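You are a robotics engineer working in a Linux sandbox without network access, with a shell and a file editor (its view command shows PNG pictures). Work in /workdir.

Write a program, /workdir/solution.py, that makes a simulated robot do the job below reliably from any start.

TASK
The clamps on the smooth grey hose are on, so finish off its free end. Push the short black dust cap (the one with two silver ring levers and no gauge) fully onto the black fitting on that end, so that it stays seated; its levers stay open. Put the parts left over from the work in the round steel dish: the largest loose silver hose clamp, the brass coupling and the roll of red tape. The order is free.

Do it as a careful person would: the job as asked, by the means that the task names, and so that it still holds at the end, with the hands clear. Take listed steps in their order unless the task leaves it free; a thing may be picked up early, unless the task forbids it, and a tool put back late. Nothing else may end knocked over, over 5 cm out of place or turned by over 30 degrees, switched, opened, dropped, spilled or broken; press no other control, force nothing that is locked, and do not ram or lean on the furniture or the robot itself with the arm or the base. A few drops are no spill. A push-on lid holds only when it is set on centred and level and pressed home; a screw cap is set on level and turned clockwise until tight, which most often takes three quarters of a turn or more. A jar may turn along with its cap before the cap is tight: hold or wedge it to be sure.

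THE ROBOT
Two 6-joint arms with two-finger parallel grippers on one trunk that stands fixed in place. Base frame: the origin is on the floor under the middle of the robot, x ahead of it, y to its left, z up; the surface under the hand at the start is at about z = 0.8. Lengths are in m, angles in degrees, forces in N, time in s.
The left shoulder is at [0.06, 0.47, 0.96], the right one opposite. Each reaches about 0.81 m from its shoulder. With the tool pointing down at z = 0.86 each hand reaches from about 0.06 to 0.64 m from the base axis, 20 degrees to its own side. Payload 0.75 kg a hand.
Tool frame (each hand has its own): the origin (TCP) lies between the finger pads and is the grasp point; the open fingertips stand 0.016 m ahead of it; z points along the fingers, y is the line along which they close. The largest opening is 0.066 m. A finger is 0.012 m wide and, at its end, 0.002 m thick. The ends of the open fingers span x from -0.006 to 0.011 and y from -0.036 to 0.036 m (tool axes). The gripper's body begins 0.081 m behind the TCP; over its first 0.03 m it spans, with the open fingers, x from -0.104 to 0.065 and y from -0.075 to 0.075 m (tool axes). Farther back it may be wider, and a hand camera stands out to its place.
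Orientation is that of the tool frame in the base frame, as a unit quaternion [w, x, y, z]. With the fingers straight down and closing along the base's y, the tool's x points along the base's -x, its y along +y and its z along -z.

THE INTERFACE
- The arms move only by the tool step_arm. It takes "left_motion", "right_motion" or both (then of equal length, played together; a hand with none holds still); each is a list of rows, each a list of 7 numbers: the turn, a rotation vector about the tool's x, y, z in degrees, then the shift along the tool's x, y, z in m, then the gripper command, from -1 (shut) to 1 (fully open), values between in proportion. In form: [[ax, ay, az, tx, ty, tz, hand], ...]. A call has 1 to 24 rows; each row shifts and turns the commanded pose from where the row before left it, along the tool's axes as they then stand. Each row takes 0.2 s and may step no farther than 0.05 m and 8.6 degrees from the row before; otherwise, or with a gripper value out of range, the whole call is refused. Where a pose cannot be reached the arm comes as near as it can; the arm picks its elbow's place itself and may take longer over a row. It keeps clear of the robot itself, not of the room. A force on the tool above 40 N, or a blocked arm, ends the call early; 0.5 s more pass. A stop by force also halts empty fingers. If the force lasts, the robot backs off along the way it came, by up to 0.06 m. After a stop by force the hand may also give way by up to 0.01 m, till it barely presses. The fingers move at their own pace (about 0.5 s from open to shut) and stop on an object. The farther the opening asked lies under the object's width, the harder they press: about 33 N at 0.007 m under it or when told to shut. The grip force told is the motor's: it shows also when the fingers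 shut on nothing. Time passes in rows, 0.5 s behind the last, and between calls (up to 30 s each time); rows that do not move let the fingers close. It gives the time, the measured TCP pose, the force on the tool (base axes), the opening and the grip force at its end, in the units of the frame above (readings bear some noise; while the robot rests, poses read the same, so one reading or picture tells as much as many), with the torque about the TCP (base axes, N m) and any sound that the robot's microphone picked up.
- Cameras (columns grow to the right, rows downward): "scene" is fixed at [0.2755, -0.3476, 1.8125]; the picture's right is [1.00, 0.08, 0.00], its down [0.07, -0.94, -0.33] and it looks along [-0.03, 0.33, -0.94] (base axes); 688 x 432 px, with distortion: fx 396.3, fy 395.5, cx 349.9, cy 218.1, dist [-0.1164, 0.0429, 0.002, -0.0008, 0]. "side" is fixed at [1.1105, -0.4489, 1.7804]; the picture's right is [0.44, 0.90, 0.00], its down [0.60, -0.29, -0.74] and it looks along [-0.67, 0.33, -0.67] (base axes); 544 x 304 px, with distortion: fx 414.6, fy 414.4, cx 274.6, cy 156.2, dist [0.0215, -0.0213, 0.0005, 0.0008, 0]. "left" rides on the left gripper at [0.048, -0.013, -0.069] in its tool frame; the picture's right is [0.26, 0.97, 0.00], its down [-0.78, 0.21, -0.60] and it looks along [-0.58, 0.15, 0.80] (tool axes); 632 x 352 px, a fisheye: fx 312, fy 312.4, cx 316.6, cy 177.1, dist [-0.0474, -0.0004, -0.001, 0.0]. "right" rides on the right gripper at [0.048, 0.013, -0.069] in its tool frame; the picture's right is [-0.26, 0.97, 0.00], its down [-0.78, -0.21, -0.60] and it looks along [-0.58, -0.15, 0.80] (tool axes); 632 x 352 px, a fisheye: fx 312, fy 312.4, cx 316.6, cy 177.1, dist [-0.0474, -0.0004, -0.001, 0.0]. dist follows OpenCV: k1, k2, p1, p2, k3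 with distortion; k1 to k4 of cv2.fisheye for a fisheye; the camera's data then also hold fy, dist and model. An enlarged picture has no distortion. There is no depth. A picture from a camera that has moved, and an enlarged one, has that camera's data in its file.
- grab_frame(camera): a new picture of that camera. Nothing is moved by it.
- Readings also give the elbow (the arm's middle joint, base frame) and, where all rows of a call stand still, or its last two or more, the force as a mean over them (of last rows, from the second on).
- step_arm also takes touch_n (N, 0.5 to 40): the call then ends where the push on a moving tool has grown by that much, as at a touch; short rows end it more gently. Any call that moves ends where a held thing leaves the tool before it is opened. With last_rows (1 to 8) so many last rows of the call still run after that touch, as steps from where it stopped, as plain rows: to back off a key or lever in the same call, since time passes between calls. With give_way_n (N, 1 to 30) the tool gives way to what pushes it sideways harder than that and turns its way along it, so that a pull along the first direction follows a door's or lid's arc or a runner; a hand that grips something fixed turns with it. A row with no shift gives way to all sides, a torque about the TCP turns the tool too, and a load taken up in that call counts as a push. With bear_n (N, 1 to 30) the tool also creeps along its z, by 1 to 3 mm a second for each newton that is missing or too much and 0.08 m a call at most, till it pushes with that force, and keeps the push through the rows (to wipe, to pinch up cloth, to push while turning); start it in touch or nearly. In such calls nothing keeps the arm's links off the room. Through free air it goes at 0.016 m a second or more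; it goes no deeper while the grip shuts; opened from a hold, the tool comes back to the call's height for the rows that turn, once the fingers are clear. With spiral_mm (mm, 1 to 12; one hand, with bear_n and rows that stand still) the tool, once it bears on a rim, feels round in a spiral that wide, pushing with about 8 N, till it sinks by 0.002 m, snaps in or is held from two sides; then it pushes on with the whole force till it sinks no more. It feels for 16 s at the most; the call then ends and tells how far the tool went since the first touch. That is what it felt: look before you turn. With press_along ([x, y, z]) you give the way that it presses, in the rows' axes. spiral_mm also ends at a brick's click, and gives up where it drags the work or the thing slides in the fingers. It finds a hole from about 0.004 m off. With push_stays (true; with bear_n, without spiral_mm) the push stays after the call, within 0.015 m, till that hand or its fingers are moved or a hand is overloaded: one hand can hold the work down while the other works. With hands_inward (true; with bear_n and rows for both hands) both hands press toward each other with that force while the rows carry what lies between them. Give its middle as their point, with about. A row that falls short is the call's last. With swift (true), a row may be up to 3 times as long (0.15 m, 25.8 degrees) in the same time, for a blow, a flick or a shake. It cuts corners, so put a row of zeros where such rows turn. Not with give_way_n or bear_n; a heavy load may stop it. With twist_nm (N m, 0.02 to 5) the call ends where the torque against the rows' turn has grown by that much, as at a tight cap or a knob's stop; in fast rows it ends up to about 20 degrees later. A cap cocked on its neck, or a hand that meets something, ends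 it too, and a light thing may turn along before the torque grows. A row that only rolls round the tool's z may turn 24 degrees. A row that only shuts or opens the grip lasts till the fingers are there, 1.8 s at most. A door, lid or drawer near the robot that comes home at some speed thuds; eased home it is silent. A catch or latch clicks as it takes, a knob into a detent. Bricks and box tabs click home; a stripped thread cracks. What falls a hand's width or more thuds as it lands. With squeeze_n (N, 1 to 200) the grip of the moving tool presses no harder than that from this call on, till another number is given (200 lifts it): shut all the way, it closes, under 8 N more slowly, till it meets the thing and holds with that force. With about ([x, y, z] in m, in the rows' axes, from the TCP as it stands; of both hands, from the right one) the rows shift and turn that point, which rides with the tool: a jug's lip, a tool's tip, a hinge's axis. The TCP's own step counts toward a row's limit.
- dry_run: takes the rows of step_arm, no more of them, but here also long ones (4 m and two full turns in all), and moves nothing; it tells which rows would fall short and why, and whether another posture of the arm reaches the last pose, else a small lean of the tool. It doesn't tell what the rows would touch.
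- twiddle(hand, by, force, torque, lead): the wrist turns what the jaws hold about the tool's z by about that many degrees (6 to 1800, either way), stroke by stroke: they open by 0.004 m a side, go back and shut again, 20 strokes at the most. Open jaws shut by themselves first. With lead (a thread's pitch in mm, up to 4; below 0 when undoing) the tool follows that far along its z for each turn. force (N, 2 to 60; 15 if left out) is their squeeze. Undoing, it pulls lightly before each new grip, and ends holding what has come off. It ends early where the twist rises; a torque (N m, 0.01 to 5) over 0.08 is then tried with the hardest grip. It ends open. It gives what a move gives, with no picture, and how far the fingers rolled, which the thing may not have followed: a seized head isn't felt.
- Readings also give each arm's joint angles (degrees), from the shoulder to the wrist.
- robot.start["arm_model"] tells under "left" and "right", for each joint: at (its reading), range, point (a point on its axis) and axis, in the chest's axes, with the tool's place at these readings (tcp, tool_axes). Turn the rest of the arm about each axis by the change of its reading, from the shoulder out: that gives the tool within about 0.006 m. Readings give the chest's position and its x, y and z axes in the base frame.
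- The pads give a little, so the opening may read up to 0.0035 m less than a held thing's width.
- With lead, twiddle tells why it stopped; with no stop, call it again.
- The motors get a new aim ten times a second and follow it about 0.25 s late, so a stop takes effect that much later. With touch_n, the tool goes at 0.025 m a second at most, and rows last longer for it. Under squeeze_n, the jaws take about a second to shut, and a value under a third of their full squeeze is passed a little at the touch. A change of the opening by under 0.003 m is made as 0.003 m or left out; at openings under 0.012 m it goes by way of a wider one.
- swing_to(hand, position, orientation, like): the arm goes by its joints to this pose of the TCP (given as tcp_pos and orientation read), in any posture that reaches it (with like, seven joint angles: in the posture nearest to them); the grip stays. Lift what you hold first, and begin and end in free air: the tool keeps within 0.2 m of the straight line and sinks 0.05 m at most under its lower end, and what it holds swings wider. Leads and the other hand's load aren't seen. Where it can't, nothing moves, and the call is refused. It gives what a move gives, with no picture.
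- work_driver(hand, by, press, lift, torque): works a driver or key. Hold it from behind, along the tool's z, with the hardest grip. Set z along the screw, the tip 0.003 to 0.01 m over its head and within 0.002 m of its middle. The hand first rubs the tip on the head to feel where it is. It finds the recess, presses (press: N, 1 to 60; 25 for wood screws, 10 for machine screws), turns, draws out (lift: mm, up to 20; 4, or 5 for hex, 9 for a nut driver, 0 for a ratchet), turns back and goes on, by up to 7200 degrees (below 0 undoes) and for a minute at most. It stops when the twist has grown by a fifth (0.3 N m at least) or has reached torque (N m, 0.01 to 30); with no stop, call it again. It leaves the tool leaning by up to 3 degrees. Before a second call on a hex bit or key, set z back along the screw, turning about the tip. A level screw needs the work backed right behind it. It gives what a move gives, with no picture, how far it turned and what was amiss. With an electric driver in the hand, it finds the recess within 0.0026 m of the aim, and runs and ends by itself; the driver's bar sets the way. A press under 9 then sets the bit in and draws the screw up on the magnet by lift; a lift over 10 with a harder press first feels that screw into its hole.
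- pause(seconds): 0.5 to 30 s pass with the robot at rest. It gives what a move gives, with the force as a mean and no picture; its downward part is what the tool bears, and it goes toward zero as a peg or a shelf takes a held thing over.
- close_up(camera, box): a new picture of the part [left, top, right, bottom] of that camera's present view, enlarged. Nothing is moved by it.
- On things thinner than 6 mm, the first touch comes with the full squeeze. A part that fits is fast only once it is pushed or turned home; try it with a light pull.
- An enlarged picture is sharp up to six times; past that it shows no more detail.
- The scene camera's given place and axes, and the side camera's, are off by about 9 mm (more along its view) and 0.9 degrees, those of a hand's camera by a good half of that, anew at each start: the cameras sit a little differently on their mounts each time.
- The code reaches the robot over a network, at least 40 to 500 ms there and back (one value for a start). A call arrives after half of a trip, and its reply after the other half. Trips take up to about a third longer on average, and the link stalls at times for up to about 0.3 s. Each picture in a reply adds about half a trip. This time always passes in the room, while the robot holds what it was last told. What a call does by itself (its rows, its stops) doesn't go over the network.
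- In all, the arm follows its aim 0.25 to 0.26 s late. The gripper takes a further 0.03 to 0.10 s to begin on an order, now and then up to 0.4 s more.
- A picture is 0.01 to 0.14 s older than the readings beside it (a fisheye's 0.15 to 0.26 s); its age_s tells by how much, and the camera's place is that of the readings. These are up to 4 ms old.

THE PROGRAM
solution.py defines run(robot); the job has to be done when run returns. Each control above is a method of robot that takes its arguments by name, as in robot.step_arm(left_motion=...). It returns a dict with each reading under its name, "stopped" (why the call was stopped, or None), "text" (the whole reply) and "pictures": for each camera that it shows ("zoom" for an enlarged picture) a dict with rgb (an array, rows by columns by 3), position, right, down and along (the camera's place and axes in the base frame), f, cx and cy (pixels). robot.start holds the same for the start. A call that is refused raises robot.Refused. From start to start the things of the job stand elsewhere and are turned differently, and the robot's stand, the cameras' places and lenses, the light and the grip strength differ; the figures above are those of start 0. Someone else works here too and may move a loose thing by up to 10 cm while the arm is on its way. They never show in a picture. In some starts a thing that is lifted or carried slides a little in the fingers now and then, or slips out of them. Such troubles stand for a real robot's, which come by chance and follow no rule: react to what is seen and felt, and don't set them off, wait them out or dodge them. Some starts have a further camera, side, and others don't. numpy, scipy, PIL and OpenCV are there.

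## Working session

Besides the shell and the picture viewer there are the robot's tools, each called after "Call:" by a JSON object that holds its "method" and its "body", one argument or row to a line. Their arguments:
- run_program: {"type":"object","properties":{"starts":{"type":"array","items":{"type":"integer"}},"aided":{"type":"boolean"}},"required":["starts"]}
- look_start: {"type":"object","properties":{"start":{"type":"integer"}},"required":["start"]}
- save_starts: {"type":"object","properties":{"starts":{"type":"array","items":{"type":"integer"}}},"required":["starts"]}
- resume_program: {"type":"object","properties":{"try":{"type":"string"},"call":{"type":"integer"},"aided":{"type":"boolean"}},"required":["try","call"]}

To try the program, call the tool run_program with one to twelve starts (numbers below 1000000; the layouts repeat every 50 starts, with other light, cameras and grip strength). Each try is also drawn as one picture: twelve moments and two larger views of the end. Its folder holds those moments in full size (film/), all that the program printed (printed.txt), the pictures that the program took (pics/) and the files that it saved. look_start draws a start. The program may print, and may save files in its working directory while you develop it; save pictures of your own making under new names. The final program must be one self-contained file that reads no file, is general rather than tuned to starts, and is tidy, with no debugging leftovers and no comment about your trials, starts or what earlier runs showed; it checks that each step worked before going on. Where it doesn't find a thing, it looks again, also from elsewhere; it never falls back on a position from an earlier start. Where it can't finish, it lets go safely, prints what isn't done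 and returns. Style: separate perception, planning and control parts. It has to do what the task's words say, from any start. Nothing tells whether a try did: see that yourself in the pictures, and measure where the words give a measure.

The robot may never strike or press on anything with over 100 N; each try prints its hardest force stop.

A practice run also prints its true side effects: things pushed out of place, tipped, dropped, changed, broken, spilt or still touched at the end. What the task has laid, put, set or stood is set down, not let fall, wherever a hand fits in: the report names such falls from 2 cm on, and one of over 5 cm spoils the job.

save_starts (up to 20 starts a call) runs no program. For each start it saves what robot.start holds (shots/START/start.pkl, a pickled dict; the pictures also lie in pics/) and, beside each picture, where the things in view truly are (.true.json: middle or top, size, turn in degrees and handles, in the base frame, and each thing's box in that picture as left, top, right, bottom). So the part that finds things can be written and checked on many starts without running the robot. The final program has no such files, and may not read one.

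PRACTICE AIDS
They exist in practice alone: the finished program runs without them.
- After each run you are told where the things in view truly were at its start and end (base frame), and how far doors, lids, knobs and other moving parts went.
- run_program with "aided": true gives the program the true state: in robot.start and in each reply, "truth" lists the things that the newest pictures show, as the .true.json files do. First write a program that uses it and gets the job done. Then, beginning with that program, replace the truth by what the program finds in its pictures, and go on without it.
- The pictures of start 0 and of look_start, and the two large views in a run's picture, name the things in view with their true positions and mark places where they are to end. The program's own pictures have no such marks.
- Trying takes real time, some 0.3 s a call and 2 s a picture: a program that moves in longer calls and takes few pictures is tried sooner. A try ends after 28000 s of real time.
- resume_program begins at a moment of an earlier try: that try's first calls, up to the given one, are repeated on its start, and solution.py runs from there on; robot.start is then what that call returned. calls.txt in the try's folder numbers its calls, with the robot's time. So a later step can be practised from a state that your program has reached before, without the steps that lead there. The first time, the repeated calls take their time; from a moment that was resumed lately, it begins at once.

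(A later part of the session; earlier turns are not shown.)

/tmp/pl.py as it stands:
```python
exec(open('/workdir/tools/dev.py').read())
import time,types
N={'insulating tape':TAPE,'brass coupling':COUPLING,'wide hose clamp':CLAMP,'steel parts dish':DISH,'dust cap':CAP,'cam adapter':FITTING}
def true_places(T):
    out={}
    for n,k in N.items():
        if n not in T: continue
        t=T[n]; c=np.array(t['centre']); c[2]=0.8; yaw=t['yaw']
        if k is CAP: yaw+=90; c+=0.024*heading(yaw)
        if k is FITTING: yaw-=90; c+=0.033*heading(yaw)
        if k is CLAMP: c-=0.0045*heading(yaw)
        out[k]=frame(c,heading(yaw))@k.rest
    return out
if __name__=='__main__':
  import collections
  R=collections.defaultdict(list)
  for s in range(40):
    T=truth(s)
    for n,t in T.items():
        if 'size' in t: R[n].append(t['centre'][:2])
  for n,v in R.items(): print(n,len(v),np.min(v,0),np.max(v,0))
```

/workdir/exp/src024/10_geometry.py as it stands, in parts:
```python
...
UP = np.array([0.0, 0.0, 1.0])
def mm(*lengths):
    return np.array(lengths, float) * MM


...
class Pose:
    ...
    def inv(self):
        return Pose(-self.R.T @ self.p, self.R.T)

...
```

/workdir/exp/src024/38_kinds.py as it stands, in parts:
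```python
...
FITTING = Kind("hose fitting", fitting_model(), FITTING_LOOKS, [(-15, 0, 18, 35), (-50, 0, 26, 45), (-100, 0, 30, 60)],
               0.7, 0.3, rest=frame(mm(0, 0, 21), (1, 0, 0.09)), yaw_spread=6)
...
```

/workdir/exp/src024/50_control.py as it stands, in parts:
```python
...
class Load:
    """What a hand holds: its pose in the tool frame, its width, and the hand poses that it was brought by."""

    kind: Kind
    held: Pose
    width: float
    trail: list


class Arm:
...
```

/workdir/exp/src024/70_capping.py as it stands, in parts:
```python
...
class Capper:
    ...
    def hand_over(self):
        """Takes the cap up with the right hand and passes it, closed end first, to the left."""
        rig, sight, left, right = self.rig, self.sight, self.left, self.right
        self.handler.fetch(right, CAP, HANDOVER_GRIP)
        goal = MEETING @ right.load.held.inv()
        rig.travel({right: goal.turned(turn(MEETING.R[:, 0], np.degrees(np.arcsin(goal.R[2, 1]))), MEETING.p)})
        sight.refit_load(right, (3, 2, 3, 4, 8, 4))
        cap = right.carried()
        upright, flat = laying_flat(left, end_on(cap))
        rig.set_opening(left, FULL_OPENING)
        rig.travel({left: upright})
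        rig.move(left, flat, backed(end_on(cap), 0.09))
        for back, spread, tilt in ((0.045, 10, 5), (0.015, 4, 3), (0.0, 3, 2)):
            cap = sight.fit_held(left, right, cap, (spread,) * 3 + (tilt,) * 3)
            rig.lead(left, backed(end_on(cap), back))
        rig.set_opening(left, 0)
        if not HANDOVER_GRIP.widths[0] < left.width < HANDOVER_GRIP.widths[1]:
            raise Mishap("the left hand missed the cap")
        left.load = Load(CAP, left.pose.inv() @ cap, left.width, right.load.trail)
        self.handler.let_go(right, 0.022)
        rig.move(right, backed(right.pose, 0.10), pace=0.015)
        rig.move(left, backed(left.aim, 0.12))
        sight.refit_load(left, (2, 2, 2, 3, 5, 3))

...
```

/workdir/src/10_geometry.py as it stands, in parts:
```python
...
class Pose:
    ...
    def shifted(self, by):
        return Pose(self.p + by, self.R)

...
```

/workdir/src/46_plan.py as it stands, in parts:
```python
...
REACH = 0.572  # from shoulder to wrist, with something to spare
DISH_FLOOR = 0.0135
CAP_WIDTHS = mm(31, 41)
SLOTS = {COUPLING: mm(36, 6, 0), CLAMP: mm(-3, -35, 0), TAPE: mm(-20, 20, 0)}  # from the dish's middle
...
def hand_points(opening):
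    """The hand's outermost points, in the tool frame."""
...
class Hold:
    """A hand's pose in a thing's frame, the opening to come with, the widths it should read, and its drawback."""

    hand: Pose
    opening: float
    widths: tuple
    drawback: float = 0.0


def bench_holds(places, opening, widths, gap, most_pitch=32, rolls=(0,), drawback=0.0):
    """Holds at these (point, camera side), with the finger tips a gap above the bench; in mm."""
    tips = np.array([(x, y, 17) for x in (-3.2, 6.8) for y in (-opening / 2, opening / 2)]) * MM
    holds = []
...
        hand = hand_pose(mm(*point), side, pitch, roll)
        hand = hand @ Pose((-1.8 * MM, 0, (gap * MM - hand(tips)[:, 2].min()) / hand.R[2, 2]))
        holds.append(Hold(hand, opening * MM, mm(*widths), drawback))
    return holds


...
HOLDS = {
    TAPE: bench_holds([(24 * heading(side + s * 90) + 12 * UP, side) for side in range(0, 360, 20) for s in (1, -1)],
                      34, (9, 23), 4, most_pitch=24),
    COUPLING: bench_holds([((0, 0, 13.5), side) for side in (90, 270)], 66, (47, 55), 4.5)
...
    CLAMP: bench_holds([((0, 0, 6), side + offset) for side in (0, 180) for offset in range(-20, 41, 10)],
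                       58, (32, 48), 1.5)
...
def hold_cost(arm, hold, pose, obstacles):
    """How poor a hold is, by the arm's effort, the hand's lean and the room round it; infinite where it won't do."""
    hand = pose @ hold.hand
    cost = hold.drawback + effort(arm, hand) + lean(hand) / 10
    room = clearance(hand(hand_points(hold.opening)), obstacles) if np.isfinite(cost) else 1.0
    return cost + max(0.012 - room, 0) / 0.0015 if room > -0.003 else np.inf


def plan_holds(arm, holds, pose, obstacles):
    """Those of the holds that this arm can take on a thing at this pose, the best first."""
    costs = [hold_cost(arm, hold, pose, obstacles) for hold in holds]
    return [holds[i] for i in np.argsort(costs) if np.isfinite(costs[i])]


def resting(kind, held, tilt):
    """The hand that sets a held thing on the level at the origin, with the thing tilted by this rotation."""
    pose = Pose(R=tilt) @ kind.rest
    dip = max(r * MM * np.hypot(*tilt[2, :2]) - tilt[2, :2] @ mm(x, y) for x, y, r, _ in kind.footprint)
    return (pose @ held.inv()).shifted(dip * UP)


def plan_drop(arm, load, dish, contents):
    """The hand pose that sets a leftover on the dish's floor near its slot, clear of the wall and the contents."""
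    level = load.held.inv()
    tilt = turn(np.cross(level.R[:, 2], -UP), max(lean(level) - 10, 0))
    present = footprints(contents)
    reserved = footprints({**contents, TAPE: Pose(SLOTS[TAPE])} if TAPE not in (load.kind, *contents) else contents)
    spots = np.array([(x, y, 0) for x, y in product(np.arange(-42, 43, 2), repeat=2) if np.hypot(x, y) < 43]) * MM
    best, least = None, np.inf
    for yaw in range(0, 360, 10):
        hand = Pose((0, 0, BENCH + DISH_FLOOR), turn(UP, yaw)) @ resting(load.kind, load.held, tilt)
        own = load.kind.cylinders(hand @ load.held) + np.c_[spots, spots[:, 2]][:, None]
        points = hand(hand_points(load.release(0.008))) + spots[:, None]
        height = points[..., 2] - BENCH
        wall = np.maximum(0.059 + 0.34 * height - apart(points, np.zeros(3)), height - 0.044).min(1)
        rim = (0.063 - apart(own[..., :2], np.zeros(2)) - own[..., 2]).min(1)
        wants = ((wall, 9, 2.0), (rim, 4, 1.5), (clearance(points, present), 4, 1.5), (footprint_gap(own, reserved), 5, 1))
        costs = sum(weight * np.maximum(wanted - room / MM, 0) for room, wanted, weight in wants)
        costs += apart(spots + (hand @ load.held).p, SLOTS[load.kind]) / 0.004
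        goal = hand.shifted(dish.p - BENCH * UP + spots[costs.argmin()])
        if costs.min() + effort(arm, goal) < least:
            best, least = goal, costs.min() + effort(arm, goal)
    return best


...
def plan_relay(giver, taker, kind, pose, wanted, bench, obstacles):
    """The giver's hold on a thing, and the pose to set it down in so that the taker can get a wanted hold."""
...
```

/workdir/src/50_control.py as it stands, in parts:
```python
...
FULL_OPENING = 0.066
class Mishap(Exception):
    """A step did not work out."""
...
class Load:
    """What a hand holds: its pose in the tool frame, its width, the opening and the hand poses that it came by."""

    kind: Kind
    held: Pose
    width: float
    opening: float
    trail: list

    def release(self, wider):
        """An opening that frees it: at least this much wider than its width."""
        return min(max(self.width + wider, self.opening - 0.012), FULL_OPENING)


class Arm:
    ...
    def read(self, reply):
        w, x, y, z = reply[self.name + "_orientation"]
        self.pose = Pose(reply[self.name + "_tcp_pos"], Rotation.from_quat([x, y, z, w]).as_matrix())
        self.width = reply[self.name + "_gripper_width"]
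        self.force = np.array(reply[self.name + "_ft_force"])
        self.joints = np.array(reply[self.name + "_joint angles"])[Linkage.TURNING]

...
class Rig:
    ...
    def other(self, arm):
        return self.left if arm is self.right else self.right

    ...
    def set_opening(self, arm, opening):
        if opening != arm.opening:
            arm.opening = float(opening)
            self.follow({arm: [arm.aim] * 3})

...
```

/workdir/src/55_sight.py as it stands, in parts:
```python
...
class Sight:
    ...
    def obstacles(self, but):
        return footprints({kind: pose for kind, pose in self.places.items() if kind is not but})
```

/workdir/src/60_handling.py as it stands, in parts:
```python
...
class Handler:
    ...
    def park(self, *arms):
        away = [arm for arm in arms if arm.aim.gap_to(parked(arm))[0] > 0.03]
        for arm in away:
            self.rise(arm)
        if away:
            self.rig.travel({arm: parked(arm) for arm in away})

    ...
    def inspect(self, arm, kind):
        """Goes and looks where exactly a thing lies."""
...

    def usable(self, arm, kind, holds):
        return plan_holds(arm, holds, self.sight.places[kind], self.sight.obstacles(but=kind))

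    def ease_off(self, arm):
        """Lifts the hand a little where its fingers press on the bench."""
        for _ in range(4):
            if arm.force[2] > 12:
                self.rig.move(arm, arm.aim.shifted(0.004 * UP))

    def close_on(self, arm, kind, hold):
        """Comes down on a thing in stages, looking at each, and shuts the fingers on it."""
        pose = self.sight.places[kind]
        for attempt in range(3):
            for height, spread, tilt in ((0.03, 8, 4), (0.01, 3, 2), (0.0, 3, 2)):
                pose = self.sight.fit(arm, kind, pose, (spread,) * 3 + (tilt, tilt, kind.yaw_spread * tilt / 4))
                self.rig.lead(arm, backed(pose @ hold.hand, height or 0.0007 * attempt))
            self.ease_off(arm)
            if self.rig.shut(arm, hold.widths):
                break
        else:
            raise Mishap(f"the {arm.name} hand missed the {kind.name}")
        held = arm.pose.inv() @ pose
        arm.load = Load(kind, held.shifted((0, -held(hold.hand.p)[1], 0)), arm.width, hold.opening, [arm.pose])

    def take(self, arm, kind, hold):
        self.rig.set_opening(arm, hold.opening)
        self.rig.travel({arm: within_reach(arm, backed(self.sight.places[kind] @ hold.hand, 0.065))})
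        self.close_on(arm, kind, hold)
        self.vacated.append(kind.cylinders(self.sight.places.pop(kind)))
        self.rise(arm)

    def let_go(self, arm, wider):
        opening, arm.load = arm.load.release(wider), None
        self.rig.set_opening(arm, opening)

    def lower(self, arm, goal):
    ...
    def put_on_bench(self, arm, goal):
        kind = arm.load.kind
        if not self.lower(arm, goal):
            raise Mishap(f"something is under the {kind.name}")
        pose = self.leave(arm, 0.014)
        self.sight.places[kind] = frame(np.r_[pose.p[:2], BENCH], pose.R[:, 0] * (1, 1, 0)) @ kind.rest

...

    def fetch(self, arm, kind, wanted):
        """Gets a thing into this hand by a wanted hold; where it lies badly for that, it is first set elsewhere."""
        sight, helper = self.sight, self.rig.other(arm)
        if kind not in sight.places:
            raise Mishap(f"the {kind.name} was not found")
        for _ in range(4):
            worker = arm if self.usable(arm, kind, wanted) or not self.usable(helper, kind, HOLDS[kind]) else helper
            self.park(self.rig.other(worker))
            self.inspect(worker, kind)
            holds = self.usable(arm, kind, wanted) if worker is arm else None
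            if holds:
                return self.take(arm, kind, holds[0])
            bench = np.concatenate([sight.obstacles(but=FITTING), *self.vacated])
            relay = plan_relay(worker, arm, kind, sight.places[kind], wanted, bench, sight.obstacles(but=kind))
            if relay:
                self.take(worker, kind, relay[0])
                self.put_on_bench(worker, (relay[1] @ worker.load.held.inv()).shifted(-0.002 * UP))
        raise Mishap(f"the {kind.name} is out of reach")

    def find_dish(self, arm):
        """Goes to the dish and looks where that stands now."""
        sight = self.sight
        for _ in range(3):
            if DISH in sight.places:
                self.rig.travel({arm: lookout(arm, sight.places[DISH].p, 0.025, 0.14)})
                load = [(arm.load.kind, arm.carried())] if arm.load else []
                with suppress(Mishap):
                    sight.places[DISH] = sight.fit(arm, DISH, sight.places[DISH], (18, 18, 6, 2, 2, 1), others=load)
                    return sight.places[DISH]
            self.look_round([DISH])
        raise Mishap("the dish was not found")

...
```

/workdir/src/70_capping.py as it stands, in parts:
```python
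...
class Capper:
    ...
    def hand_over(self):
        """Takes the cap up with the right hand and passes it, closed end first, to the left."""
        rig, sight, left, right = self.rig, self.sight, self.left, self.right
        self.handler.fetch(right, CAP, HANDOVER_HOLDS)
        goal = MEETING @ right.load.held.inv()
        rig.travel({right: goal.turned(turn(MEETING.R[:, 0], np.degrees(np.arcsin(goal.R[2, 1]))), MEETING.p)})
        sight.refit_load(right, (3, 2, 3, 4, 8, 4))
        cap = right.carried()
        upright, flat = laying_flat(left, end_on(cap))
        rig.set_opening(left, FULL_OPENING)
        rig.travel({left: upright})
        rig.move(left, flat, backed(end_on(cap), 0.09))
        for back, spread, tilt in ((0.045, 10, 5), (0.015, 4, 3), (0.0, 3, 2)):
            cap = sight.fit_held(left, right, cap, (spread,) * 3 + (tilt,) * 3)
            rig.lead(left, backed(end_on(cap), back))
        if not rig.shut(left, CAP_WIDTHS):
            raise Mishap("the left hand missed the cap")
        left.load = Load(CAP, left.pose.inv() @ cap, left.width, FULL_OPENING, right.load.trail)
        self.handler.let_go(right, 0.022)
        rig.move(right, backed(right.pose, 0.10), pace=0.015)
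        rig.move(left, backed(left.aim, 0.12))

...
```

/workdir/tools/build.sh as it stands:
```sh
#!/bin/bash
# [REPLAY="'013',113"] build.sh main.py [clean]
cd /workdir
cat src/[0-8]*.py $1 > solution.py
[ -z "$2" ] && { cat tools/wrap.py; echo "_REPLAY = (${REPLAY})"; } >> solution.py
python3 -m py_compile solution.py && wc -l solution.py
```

```bash
cd /workdir && ls -la src tools exp /tmp/*.py 2>&1 | head -90; grep -n "most_pitch\|class Hold\|class BrassFitter\|def rock\|def shut" src/*.py; ls runs | tail -8
```

```text
-rw-r--r-- 1 agent agent  940 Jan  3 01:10 /tmp/a.py
-rw-r--r-- 1 agent agent  549 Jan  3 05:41 /tmp/c.py
-rw-r--r-- 1 agent agent 1667 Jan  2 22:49 /tmp/det.py
-rw-r--r-- 1 agent agent  734 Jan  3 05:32 /tmp/f.py
-rw-r--r-- 1 agent agent  484 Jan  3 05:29 /tmp/h.py
-rw-r--r-- 1 agent agent  887 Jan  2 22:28 /tmp/j.py
-rw-r--r-- 1 agent agent 1197 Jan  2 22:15 /tmp/k.py
-rw-r--r-- 1 agent agent 2870 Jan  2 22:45 /tmp/m.py
-rw-r--r-- 1 agent agent 2074 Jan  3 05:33 /tmp/mc.py
-rw-r--r-- 1 agent agent  944 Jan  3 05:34 /tmp/mc2.py
-rw-r--r-- 1 agent agent 1435 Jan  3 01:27 /tmp/pk.py
-rw-r--r-- 1 agent agent  825 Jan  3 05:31 /tmp/pl.py
-rw-r--r-- 1 agent agent  246 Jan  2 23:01 /tmp/pos.py
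-rw-r--r-- 1 agent agent  177 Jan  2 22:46 /tmp/s.py
-rw-r--r-- 1 agent agent 1354 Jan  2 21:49 /tmp/sc.py
-rw-r--r-- 1 agent agent  203 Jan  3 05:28 /tmp/v1.py

exp:
total 152
drwxr-xr-x  3 agent agent 4096 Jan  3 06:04 .
drwxr-xr-x 11 agent agent 4096 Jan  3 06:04 ..
-rw-r--r--  1 agent agent 1370 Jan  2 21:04 cap.pkl
-rw-r--r--  1 agent agent 1436 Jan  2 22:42 d1.py
-rw-r--r--  1 agent agent 1625 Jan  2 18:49 e1.py
-rw-r--r--  1 agent agent 5652 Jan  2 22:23 e10.py
-rw-r--r--  1 agent agent 5869 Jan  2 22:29 e11.py
-rw-r--r--  1 agent agent 1942 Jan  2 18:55 e2.py
-rw-r--r--  1 agent agent 1607 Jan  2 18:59 e3.py
-rw-r--r--  1 agent agent 4102 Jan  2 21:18 e4.py
-rw-r--r--  1 agent agent 2281 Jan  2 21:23 e5.py
-rw-r--r--  1 agent agent 4699 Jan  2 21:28 e6.py
-rw-r--r--  1 agent agent 5770 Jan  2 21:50 e7.py
-rw-r--r--  1 agent agent 5762 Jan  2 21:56 e8.py
-rw-r--r--  1 agent agent 5496 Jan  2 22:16 e9.py
-rw-r--r--  1 agent agent  416 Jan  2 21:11 fin.pkl
-rw-r--r--  1 agent agent  462 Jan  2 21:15 fin2.pkl
-rw-r--r--  1 agent agent 1449 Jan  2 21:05 fit.pkl
-rw-r--r--  1 agent agent 1356 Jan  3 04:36 hull.py
-rw-r--r--  1 agent agent 2391 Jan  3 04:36 hull2.py
-rw-r--r--  1 agent agent  809 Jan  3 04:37 hull3.py
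-rw-r--r--  1 agent agent  266 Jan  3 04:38 hull4.py
-rw-r--r--  1 agent agent  326 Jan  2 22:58 m1.py
-rw-r--r--  1 agent agent 5827 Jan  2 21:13 models0.py
-rw-r--r--  1 agent agent 1130 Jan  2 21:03 p.pkl
-rw-r--r--  1 agent agent  420 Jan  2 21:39 r1.py
-rw-r--r--  1 agent agent 1144 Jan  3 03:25 rock.py
-rw-r--r--  1 agent agent 1247 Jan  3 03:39 rock2.py
drwxr-xr-x  2 agent agent 4096 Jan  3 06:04 src024
-rw-r--r--  1 agent agent 1524 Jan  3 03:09 twist.py

src:
total 116
drwxr-xr-x  2 agent agent  4096 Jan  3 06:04 .
drwxr-xr-x 11 agent agent  4096 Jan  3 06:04 ..
-rw-r--r--  1 agent agent  6162 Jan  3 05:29 10_geometry.py
-rw-r--r--  1 agent agent 15901 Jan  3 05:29 20_fit.py
-rw-r--r--  1 agent agent  4077 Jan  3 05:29 30_models.py
-rw-r--r--  1 agent agent  8486 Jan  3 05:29 35_survey.py
-rw-r--r--  1 agent agent  1589 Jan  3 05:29 38_kinds.py
-rw-r--r--  1 agent agent  2232 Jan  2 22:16 45_linkage.py
-rw-r--r--  1 agent agent 11939 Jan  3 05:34 46_plan.py
-rw-r--r--  1 agent agent  8419 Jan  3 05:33 50_control.py
-rw-r--r--  1 agent agent  5210 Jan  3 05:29 55_sight.py
-rw-r--r--  1 agent agent  8458 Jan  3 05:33 60_handling.py
-rw-r--r--  1 agent agent 10894 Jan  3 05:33 70_capping.py
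-rw-r--r--  1 agent agent  2972 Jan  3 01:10 90_main.py

tools:
total 76
drwxr-xr-x  2 agent agent 4096 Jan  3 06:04 .
drwxr-xr-x 11 agent agent 4096 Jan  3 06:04 ..
-rwxr-xr-x  1 agent agent  245 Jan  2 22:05 build.sh
-rw-r--r--  1 agent agent 3089 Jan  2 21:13 bundle.py
-rw-r--r--  1 agent agent  589 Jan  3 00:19 calls.py
-rwxr-xr-x  1 agent agent  171 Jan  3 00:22 dbg.sh
-rw-r--r--  1 agent agent 2772 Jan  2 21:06 dev.py
-rw-r--r--  1 agent agent 1453 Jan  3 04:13 dumpfits.py
-rwxr-xr-x  1 agent agent  298 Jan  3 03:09 expbuild.sh
-rw-r--r--  1 agent agent  635 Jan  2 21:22 fits.py
-rw-r--r--  1 agent agent  493 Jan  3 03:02 fitsel.py
-rw-r--r--  1 agent agent 1765 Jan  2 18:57 kin.py
-rw-r--r--  1 agent agent  599 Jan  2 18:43 mont.py
-rw-r--r--  1 agent agent  836 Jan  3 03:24 presses.py
-rw-r--r--  1 agent agent  913 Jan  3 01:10 sum.py
-rw-r--r--  1 agent agent  584 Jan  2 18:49 trace.py
-rw-r--r--  1 agent agent  587 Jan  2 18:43 tstat.py
-rw-r--r--  1 agent agent 6879 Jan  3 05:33 wrap.py
src/35_survey.py:27:class BrassFitter:
src/46_plan.py:99:class Hold:
src/46_plan.py:108:def bench_holds(places, opening, widths, gap, most_pitch=32, rolls=(0,), drawback=0.0):
src/46_plan.py:112:    for (point, side), pitch, roll in product(places, range(-most_pitch, most_pitch + 1, 8), rolls):
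src/46_plan.py:127:                      34, (9, 23), 4, most_pitch=24),
src/50_control.py:161:    def shut(self, arm, widths):
src/70_capping.py:121:    def rock(self):
024_start25
024_start34
024_start8
024_start9
025_start25
026_start25
027_start34
028_start25
```

```bash
cd /workdir && python3 - <<'E'
def sub(path, old, new, count=1):
    s=open(path).read()
    assert old in s, (path, old)
    open(path,'w').write(s.replace(old,new,count))
P='src/46_plan.py'; C='src/50_control.py'; H='src/60_handling.py'; K='src/70_capping.py'
sub(P,'''    """A hand's pose in a thing's frame, the opening to come with, the widths it should read, and its drawback."""

    hand: Pose
    opening: float
    widths: tuple
    drawback: float = 0.0
''','''    """A way to take a thing."""

    hand: Pose  # in the thing's frame
    opening: float  # to come with
    widths: tuple  # between which a good hold reads
    drawback: float = 0.0
    overhang: float = 0.0  # by how much the thing is wider beside the fingers
''')
sub(P,"most_pitch=32, rolls=(0,), drawback=0.0):","most_pitch=32, rolls=(0,), **traits):")
sub(P,"mm(*widths), drawback))","mm(*widths), **traits))")
sub(P,'''    + bench_holds([((0, 0, 13.5), side) for side in (0, 180)], 52, (19, 23.5), 4, rolls=(0, 10, -10), drawback=2.5),
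''','''    + bench_holds([((0, 0, 13.5), side) for side in (0, 180)], 45, (19, 23.5), 4, rolls=(0, 10, -10),
                  drawback=3, overhang=0.009),
''')
sub(P,"hand_points(load.release(0.008))","hand_points(load.width + load.overhang + 0.008)")
sub(P,'''def resting(kind''','''def plan_worker(taker, helper, kind, pose, wanted, obstacles):
    """The arm that goes for a thing first: the one that is to have it, unless the other gets at it far better."""
    own, helped = (min(hold_cost(arm, hold, pose, obstacles) for hold in holds)
                   for arm, holds in ((taker, wanted), (helper, HOLDS[kind])))
    return helper if helped + RELAY_COST < own else taker


def resting(kind''')
sub(P,"DISH_FLOOR = 0.0135\n","RELAY_COST = 5\nDISH_FLOOR = 0.0135\n")
sub(C,'''    """What a hand holds: its pose in the tool frame, its width, the opening and the hand poses that it came by."""

    kind: Kind
    held: Pose
    width: float
    opening: float
    trail: list

    def release(self, wider):
        """An opening that frees it: at least this much wider than its width."""
        return min(max(self.width + wider, self.opening - 0.012), FULL_OPENING)
''','''    """What a hand holds: its pose in the tool frame, its width, and the hand poses that it was brought by."""

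    kind: Kind
    held: Pose
    width: float
    trail: list
    overhang: float = 0.0
''')
sub(H,"arm.width, hold.opening, [arm.pose])","arm.width, [arm.pose], hold.overhang)")
sub(H,'''        opening, arm.load = arm.load.release(wider), None
        self.rig.set_opening(arm, opening)
''','''        load, arm.load = arm.load, None
        self.rig.set_opening(arm, min(load.width + load.overhang + wider, FULL_OPENING))
''')
sub(K,"left.width, FULL_OPENING, right.load.trail)","left.width, right.load.trail)")
s=open(H).read()
a=s.index('    def usable(self'); b=s.index('    def ease_off(')
s=s[:a]+s[b:]
a=s.index('    def fetch(self'); b=s.index('    def find_dish(')
s=s[:a]+'''    def relay(self, giver, taker, kind, wanted):
        """Sets a thing where the taker can get a wanted hold on it; tells whether there is a way to."""
        sight = self.sight
        bench = np.concatenate([sight.obstacles(but=FITTING), *self.vacated])
        plan = plan_relay(giver, taker, kind, sight.places[kind], wanted, bench, sight.obstacles(but=kind))
        if plan:
            hold, there = plan
            self.take(giver, kind, hold)
            self.put_on_bench(giver, (there @ giver.load.held.inv()).shifted(-0.002 * UP))
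        return bool(plan)

    def fetch(self, arm, kind, wanted):
        """Gets a thing into this hand by a wanted hold; where it lies badly for that, it is first set elsewhere."""
        rig, sight = self.rig, self.sight
        if kind not in sight.places:
            raise Mishap(f"the {kind.name} was not found")
        worker = plan_worker(arm, rig.other(arm), kind, sight.places[kind], wanted, sight.obstacles(but=kind))
        for _ in range(4):
            self.park(rig.other(worker))
            self.inspect(worker, kind)
            holds = plan_holds(arm, wanted, sight.places[kind], sight.obstacles(but=kind))
            if holds and worker is arm:
                return self.take(arm, kind, holds[0])
            worker = arm if self.relay(worker, arm, kind, wanted) else rig.other(worker)
        raise Mishap(f"the {kind.name} is out of reach")

'''+s[b:]
open(H,'w').write(s)
s=open('/tmp/mc.py').read()
s=s.replace('''            h=plan_holds(arm,wanted,P[k],ob(k))
            if h: return h[0]
            worker=helper if plan_holds(helper,HOLDS[k],P[k],ob(k)) else arm
''','''            if _==0: worker=plan_worker(arm,helper,k,P[k],wanted,ob(k))
            h=plan_holds(arm,wanted,P[k],ob(k))
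            if h and worker is arm: return h[0]
''').replace('''            if g is None: return None
''','''            if g is None: worker=helper if worker is arm else arm; out.append('noplan'); continue
''').replace("P[k]=g[1]\n","P[k]=g[1]; worker=arm\n").replace('range(3)','range(4)').replace("h.opening,[])","[],h.overhang)").replace("ld.release(0.01)","ld.width+ld.overhang+0.01")
open('/tmp/mc.py','w').write(s)
E
cp /tmp/pl.py /tmp/mc.py /tmp/mc2.py /tmp/f.py exp/
(python3 /tmp/mc2.py 0 20 > /tmp/o1 2>&1 &  python3 /tmp/mc2.py 20 40 > /tmp/o2 2>&1; wait); cat /tmp/o1 /tmp/o2; python3 /tmp/mc.py 24 25;python3 /tmp/mc.py 34 35; python3 /tmp/mc.py 8 10; tools/build.sh src/90_main.py
```

```text
[[-175.0, 175.0], [-104.0, 70.0], [2.0, 178.0], [-175.0, 175.0], [-105.0, 126.0], [-175.0, 175.0]]
180 0
[[-175.0, 175.0], [-104.0, 70.0], [2.0, 178.0], [-175.0, 175.0], [-105.0, 126.0], [-175.0, 175.0]]
37 wide clamp [ 0.479 -0.032]  | coup o66 l0 t-54 c35 | clam o64 l32 t24 c-2 | tape o34 l0 t-9 c41 | cap o56 l18 t-56 c99
180 0
24  | coup o45 l19 t42 c0 >(36 6) w8 g | clam o58 l8 t47 c17 >(-2 -28) w13 g6 | tape relay(r l8) o34 l0 t-6 c46 >(-14 24) w18 g2/1 | cap o56 l18 t-57 c99 3s
34  | coup relay(r l16) o66 l0 t-67 c30 >(34 0) w9 g | clam o58 l24 t-50 c16 >(-12 -36) w10 g5 | tape relay(r l16) o34 l0 t2 c36 >(-20 20) w12 g6/5 | cap o56 l18 t-53 c99 3s
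8  | coup o66 l0 t-84 c34 >(34 0) w9 g | clam o58 l32 t-55 c31 >(-4 -34) w8 g5 | tape relay(r l0) o34 l0 t-20 c33 >(-20 20) w12 g6/4 | cap o56 l18 t-56 c99 2s
9  | coup o66 l8 t-72 c12 >(36 6) w12 g | clam relay(r l0) o58 l0 t-49 c15 >(-4 -36) w8 g4 | tape relay(r l0) o34 l0 t2 c35 >(-20 20) w12 g6/3 | cap o56 l18 t-57 c99 3s
1959 solution.py
```

Call:
{"method": "run_program", "body": {
  "starts": [34,8,24,9]
}}

```text
start 34: the program ran to its end; ended at 500 s after 320 calls; force stops 0; side effects: none; picture: runs/029_start34/film.png
truly, at the start (base frame, m): wide hose clamp middle [0.472, 0.018, 0.805], turned 48.0 degrees; steel parts dish middle [0.423, 0.19, 0.821], turned 160.0 degrees; cam adapter middle [0.528, -0.331, 0.817], turned -132.0 degrees; brass coupling middle [0.344, -0.047, 0.814], turned -64.0 degrees; insulating tape middle [0.364, -0.235, 0.809], turned -116.0 degrees; dust cap first cam lever middle [0.391, -0.036, 0.818], turned to 125.0 degrees (shut 0.0, open 125.0); dust cap second cam lever middle [0.391, -0.104, 0.818], turned to 125.0 degrees (shut 0.0, open 125.0); dust cap middle [0.419, -0.07, 0.818], turned 90.0 degrees; wide clamp screw middle [0.476, 0.042, 0.805], turned to -0.0 degrees (shut 0.0, open 720.0); rear clamp screw middle [0.534, -0.359, 0.827], turned to 0.0 degrees (shut 0.0, open 1980.0); nut driver middle [0.578, -0.028, 0.816], turned 94.0 degrees; gauge coupler first cam lever middle [0.559, 0.191, 0.818], turned to 0.0 degrees (shut 0.0, open 125.0); test valve lever middle [0.566, 0.265, 0.845], turned to 0.0 degrees (shut 0.0, open 90.0); gauge coupler middle [0.582, 0.24, 0.827], turned -177.0 degrees; gauge coupler second cam lever middle [0.61, 0.193, 0.818], turned to 0.0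 degrees (shut 0.0, open 125.0); outlet hose middle [0.658, -0.318, 0.847]
truly, at the end (base frame, m): wide hose clamp middle [0.413, 0.156, 0.819], turned 171.0 degrees; steel parts dish middle [0.423, 0.194, 0.821], turned 162.0 degrees; cam adapter middle [0.527, -0.335, 0.817], turned -130.0 degrees; brass coupling middle [0.454, 0.194, 0.827], turned -85.0 degrees; insulating tape middle [0.398, 0.201, 0.829], turned -34.0 degrees; dust cap first cam lever middle [0.504, -0.355, 0.822], turned to 125.0 degrees (shut 0.0, open 125.0); dust cap middle [0.505, -0.311, 0.821], turned -130.0 degrees; battery plug middle [0.635, 0.537, 0.893], turned 90.0 degrees; dust cap second cam lever middle [0.549, -0.303, 0.82], turned to 125.0 degrees (shut 0.0, open 125.0); pump rocker switch middle [0.631, 0.594, 0.869], turned to -12.0 degrees (shut -12.0, open 12.0); battery isolator knob middle [0.629, 0.661, 0.877], turned to 0.0 degrees (shut 0.0, open 90.0); test valve lever middle [0.566, 0.265, 0.845], turned to 0.0 degrees (shut 0.0, open 90.0); wide clamp screw middle [0.391, 0.147, 0.819], turned to 0.0 degrees (shut 0.0, open 720.0); battery lead middle [0.694, 0.643, 0.987]; worn rubber gasket middle [0.655, 0.45, 0.802], turned 90.0 degrees; gauge needle middle [0.583, 0.219, 0.855], turned to 0.0 degrees (shut 0.0, open 270.0)
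truly, parts that move: dust cap first cam lever turns from 0 (shut) to 125 (open) degrees: 125 at the start, 125 to 125 on the way, 125 at the end; dust cap second cam lever turns from 0 (shut) to 125 (open) degrees: 125 at the start, 125 to 125 on the way, 125 at the end; wide clamp screw turns from 0 (shut) to 720 (open) degrees: -0 at the start, -0 to -0 on the way, 0 at the end; rear clamp screw turns from 0 (shut) to 1980 (open) degrees: 0 at the start, 0 to 0.3 on the way, 0.3 at the end; gauge coupler first cam lever turns from 0 (shut) to 125 (open) degrees: 0 at the start, 0 to 0 on the way, 0 at the end; test valve lever turns from 0 (shut) to 90 (open) degrees: 0 at the start, 0 to 0 on the way, 0 at the end; gauge coupler second cam lever turns from 0 (shut) to 125 (open) degrees: 0 at the start, 0 to 0 on the way, 0 at the end; pump rocker switch turns from -12 (shut) to 12 (open) degrees: -12 at the start, -12 to -12 on the way, -12 at the end
While dealing with the brass coupling: the left hand lost sight of the brass coupling.
While dealing with the brass coupling: the brass coupling slipped out of the left hand.

start 8: the program ran to its end; ended at 944 s after 573 calls; force stops 1, the hardest at 40 N; side effects: none; picture: runs/029_start8/film.png
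truly, at the start (base frame, m): wide hose clamp middle [0.494, 0.014, 0.805], turned -133.0 degrees; steel parts dish middle [0.4, 0.23, 0.821], turned 90.0 degrees; cam adapter middle [0.528, -0.281, 0.817], turned -132.0 degrees; brass coupling middle [0.301, 0.096, 0.814], turned -51.0 degrees; insulating tape middle [0.344, -0.214, 0.809], turned 38.0 degrees; dust cap second cam lever middle [0.391, -0.054, 0.818], turned to 125.0 degrees (shut 0.0, open 125.0); dust cap first cam lever middle [0.391, 0.014, 0.818], turned to 125.0 degrees (shut 0.0, open 125.0); dust cap middle [0.419, -0.02, 0.818], turned 90.0 degrees; nut driver middle [0.578, 0.022, 0.816], turned 94.0 degrees; gauge coupler first cam lever middle [0.559, 0.241, 0.818], turned to 0.0 degrees (shut 0.0, open 125.0); outlet hose middle [0.658, -0.268, 0.847]; test valve lever middle [0.566, 0.315, 0.845], turned to 0.0 degrees (shut 0.0, open 90.0); gauge coupler middle [0.582, 0.29, 0.827], turned -177.0 degrees; gauge coupler second cam lever middle [0.61, 0.243, 0.818], turned to 0.0 degrees (shut 0.0, open 125.0); timber offcut middle [0.69, -0.264, 0.818], turned 90.0 degrees
truly, at the end (base frame, m): wide hose clamp middle [0.381, 0.2, 0.819], turned -145.0 degrees; steel parts dish middle [0.401, 0.229, 0.821], turned 85.0 degrees; cam adapter middle [0.53, -0.294, 0.817], turned -128.0 degrees; brass coupling middle [0.425, 0.214, 0.828], turned 76.0 degrees; insulating tape middle [0.38, 0.246, 0.83], turned 45.0 degrees; test valve lever middle [0.566, 0.315, 0.845], turned to 0.0 degrees (shut 0.0, open 90.0); wide clamp screw middle [0.371, 0.178, 0.819], turned to 0.0 degrees (shut 0.0, open 720.0); battery plug middle [0.635, 0.587, 0.893], turned 90.0 degrees; gauge coupler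 middle [0.582, 0.29, 0.827], turned -177.0 degrees; gauge coupler first cam lever middle [0.559, 0.241, 0.818], turned to 0.0 degrees (shut 0.0, open 125.0); pump rocker switch middle [0.631, 0.644, 0.869], turned to -12.0 degrees (shut -12.0, open 12.0); worn rubber gasket middle [0.655, 0.5, 0.802], turned 90.0 degrees; gauge coupler second cam lever middle [0.61, 0.243, 0.818], turned to 0.0 degrees (shut 0.0, open 125.0); hose clamp middle [0.672, 0.36, 0.809], turned -170.0 degrees; battery isolator knob middle [0.629, 0.711, 0.877], turned to 0.0 degrees (shut 0.0, open 90.0)
truly, parts that move: dust cap second cam lever turns from 0 (shut) to 125 (open) degrees: 125 at the start, 117.3 to 125 on the way, 117.5 at the end; dust cap first cam lever turns from 0 (shut) to 125 (open) degrees: 125 at the start, 124.9 to 125 on the way, 125 at the end; gauge coupler first cam lever turns from 0 (shut) to 125 (open) degrees: 0 at the start, 0 to 0 on the way, 0 at the end; test valve lever turns from 0 (shut) to 90 (open) degrees: 0 at the start, 0 to 0 on the way, 0 at the end; gauge coupler second cam lever turns from 0 (shut) to 125 (open) degrees: 0 at the start, 0 to 0 on the way, 0 at the end; pump rocker switch turns from -12 (shut) to 12 (open) degrees: -12 at the start, -12 to -12 on the way, -12 at the end; battery isolator knob turns from 0 (shut) to 90 (open) degrees: 0 at the start, 0 to 0 on the way, 0 at the end; rear clamp screw turns from 0 (shut) to 1980 (open) degrees: 0 at the start, 0 to 3.5 on the way, 3.5 at the end
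While dealing with the wide clamp: the wide clamp slipped out of the left hand.
While dealing with the dust cap: the hose fitting slipped out of the right hand.
While dealing with the dust cap: the right hand lost sight of the dust cap.
While dealing with the dust cap: the right hand lost sight of the dust cap.
While dealing with the brass coupling: the brass coupling is not where it was seen.
While dealing with the brass coupling: the brass coupling is not where it was seen.
While dealing with the brass coupling: the brass coupling is not where it was seen.
While dealing with the dust cap: the dust cap is not where it was seen.
While dealing with the dust cap: the dust cap is not where it was seen.
While dealing with the dust cap: the dust cap is not where it was seen.
Not done: the brass coupling is not seen in the dish.
Not done: the dust cap is not seated on the fitting.

start 24: the program ran to its end; ended at 532 s after 343 calls; force stops 0; side effects: none; picture: runs/029_start24/film.png
truly, at the start (base frame, m): wide hose clamp middle [0.435, 0.053, 0.805], turned 16.0 degrees; steel parts dish middle [0.383, 0.197, 0.821], turned -36.0 degrees; cam adapter middle [0.478, -0.331, 0.817], turned -132.0 degrees; brass coupling middle [0.298, -0.04, 0.814], turned 155.0 degrees; insulating tape middle [0.291, -0.177, 0.809], turned -39.0 degrees; dust cap second cam lever middle [0.341, -0.104, 0.818], turned to 125.0 degrees (shut 0.0, open 125.0); dust cap middle [0.369, -0.07, 0.818], turned 90.0 degrees; dust cap first cam lever middle [0.341, -0.036, 0.818], turned to 125.0 degrees (shut 0.0, open 125.0); wide clamp screw middle [0.451, 0.07, 0.805], turned to -0.0 degrees (shut 0.0, open 720.0); nut driver middle [0.528, -0.028, 0.816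], turned 94.0 degrees; gauge coupler first cam lever middle [0.509, 0.191, 0.818], turned to 0.0 degrees (shut 0.0, open 125.0); test valve lever middle [0.516, 0.265, 0.845], turned to 0.0 degrees (shut 0.0, open 90.0); gauge coupler middle [0.532, 0.24, 0.827], turned -177.0 degrees; gauge coupler second cam lever middle [0.56, 0.193, 0.818], turned to 0.0 degrees (shut 0.0, open 125.0); rear clamp screw middle [0.484, -0.359, 0.827], turned to 0.0 degrees (shut 0.0, open 1980.0); outlet hose middle [0.608, -0.318, 0.847]
truly, at the end (base frame, m): wide hose clamp middle [0.377, 0.168, 0.819], turned -81.0 degrees; steel parts dish middle [0.383, 0.197, 0.821], turned -36.0 degrees; cam adapter middle [0.477, -0.336, 0.817], turned -130.0 degrees; brass coupling middle [0.416, 0.204, 0.828], turned 90.0 degrees; insulating tape middle [0.369, 0.224, 0.823], turned 1.0 degrees; dust cap first cam lever middle [0.455, -0.356, 0.828], turned to 125.0 degrees (shut 0.0, open 125.0); rear clamp screw middle [0.485, -0.364, 0.828], turned to 1.6 degrees (shut 0.0, open 1980.0); dust cap middle [0.455, -0.312, 0.821], turned -130.0 degrees; battery plug middle [0.585, 0.537, 0.893], turned 90.0 degrees; pump rocker switch middle [0.581, 0.594, 0.869], turned to -12.0 degrees (shut -12.0, open 12.0); dust cap second cam lever middle [0.498, -0.304, 0.813], turned to 125.0 degrees (shut 0.0, open 125.0); battery isolator knob middle [0.58, 0.661, 0.877], turned to 0.0 degrees (shut 0.0, open 90.0); test valve lever middle [0.516, 0.265, 0.845], turned to 0.0 degrees (shut 0.0, open 90.0); battery lead middle [0.644, 0.643, 0.987]; worn rubber gasket middle [0.605, 0.45, 0.802], turned 90.0 degrees; outlet hose middle [0.608, -0.319, 0.848]
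truly, parts that move: dust cap second cam lever turns from 0 (shut) to 125 (open) degrees: 125 at the start, 125 to 125 on the way, 125 at the end; dust cap first cam lever turns from 0 (shut) to 125 (open) degrees: 125 at the start, 125 to 125 on the way, 125 at the end; wide clamp screw turns from 0 (shut) to 720 (open) degrees: -0 at the start, -0 to -0 on the way, 0 at the end; gauge coupler first cam lever turns from 0 (shut) to 125 (open) degrees: 0 at the start, 0 to 0 on the way, 0 at the end; test valve lever turns from 0 (shut) to 90 (open) degrees: 0 at the start, 0 to 0 on the way, 0 at the end; gauge coupler second cam lever turns from 0 (shut) to 125 (open) degrees: 0 at the start, 0 to 0 on the way, 0 at the end; rear clamp screw turns from 0 (shut) to 1980 (open) degrees: 0 at the start, 0 to 1.6 on the way, 1.6 at the end; pump rocker switch turns from -12 (shut) to 12 (open) degrees: -12 at the start, -12 to -12 on the way, -12 at the end
While dealing with the brass coupling: the right hand missed the brass coupling.

start 9: the program ran to its end; ended at 465 s after 300 calls; force stops 0; side effects: none; picture: runs/029_start9/film.png
truly, at the start (base frame, m): wide hose clamp middle [0.457, -0.061, 0.805], turned 8.0 degrees; steel parts dish middle [0.379, 0.189, 0.821], turned 24.0 degrees; cam adapter middle [0.478, -0.331, 0.817], turned -132.0 degrees; brass coupling middle [0.274, 0.02, 0.814], turned -50.0 degrees; insulating tape middle [0.302, -0.213, 0.809], turned 177.0 degrees; dust cap second cam lever middle [0.341, -0.104, 0.818], turned to 125.0 degrees (shut 0.0, open 125.0); dust cap middle [0.369, -0.07, 0.818], turned 90.0 degrees; dust cap first cam lever middle [0.341, -0.036, 0.818], turned to 125.0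 degrees (shut 0.0, open 125.0); rear clamp screw middle [0.484, -0.359, 0.827], turned to 0.0 degrees (shut 0.0, open 1980.0); wide clamp screw middle [0.476, -0.047, 0.805], turned to -0.0 degrees (shut 0.0, open 720.0); outlet hose middle [0.608, -0.318, 0.847]; nut driver middle [0.528, -0.028, 0.816], turned 94.0 degrees; gauge coupler first cam lever middle [0.509, 0.191, 0.818], turned to 0.0 degrees (shut 0.0, open 125.0); timber offcut middle [0.64, -0.314, 0.818], turned 90.0 degrees; test valve lever middle [0.516, 0.265, 0.845], turned to 0.0 degrees (shut 0.0, open 90.0); gauge coupler middle [0.532, 0.24, 0.827], turned -177.0 degrees
truly, at the end (base frame, m): wide hose clamp middle [0.403, 0.17, 0.819], turned -60.0 degrees; steel parts dish middle [0.388, 0.196, 0.821], turned 32.0 degrees; cam adapter middle [0.478, -0.333, 0.817], turned -131.0 degrees; brass coupling middle [0.425, 0.222, 0.828], turned -57.0 degrees; insulating tape middle [0.372, 0.22, 0.823], turned 170.0 degrees; dust cap first cam lever middle [0.456, -0.352, 0.831], turned to 125.0 degrees (shut 0.0, open 125.0); rear clamp screw middle [0.484, -0.362, 0.827], turned to 0.1 degrees (shut 0.0, open 1980.0); dust cap middle [0.456, -0.309, 0.821], turned -130.0 degrees; battery plug middle [0.585, 0.537, 0.893], turned 90.0 degrees; pump rocker switch middle [0.581, 0.594, 0.869], turned to -12.0 degrees (shut -12.0, open 12.0); dust cap second cam lever middle [0.498, -0.303, 0.81], turned to 125.0 degrees (shut 0.0, open 125.0); battery isolator knob middle [0.58, 0.661, 0.877], turned to 0.0 degrees (shut 0.0, open 90.0); test valve lever middle [0.516, 0.265, 0.845], turned to 0.0 degrees (shut 0.0, open 90.0); battery lead middle [0.644, 0.643, 0.987]; worn rubber gasket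 middle [0.605, 0.45, 0.802], turned 90.0 degrees; gauge needle middle [0.533, 0.219, 0.855], turned to 0.0 degrees (shut 0.0, open 270.0)
truly, parts that move: dust cap second cam lever turns from 0 (shut) to 125 (open) degrees: 125 at the start, 125 to 125 on the way, 125 at the end; dust cap first cam lever turns from 0 (shut) to 125 (open) degrees: 125 at the start, 125 to 125 on the way, 125 at the end; rear clamp screw turns from 0 (shut) to 1980 (open) degrees: 0 at the start, 0 to 0.1 on the way, 0.1 at the end; wide clamp screw turns from 0 (shut) to 720 (open) degrees: -0 at the start, -0 to -0 on the way, 0 at the end; gauge coupler first cam lever turns from 0 (shut) to 125 (open) degrees: 0 at the start, 0 to 0 on the way, 0 at the end; test valve lever turns from 0 (shut) to 90 (open) degrees: 0 at the start, 0 to 0 on the way, 0 at the end; pump rocker switch turns from -12 (shut) to 12 (open) degrees: -12 at the start, -12 to -12 on the way, -12 at the end; battery isolator knob turns from 0 (shut) to 90 (open) degrees: 0 at the start, 0 to 0 on the way, 0 at the end
While dealing with the brass coupling: the left hand lost sight of the brass coupling.
```

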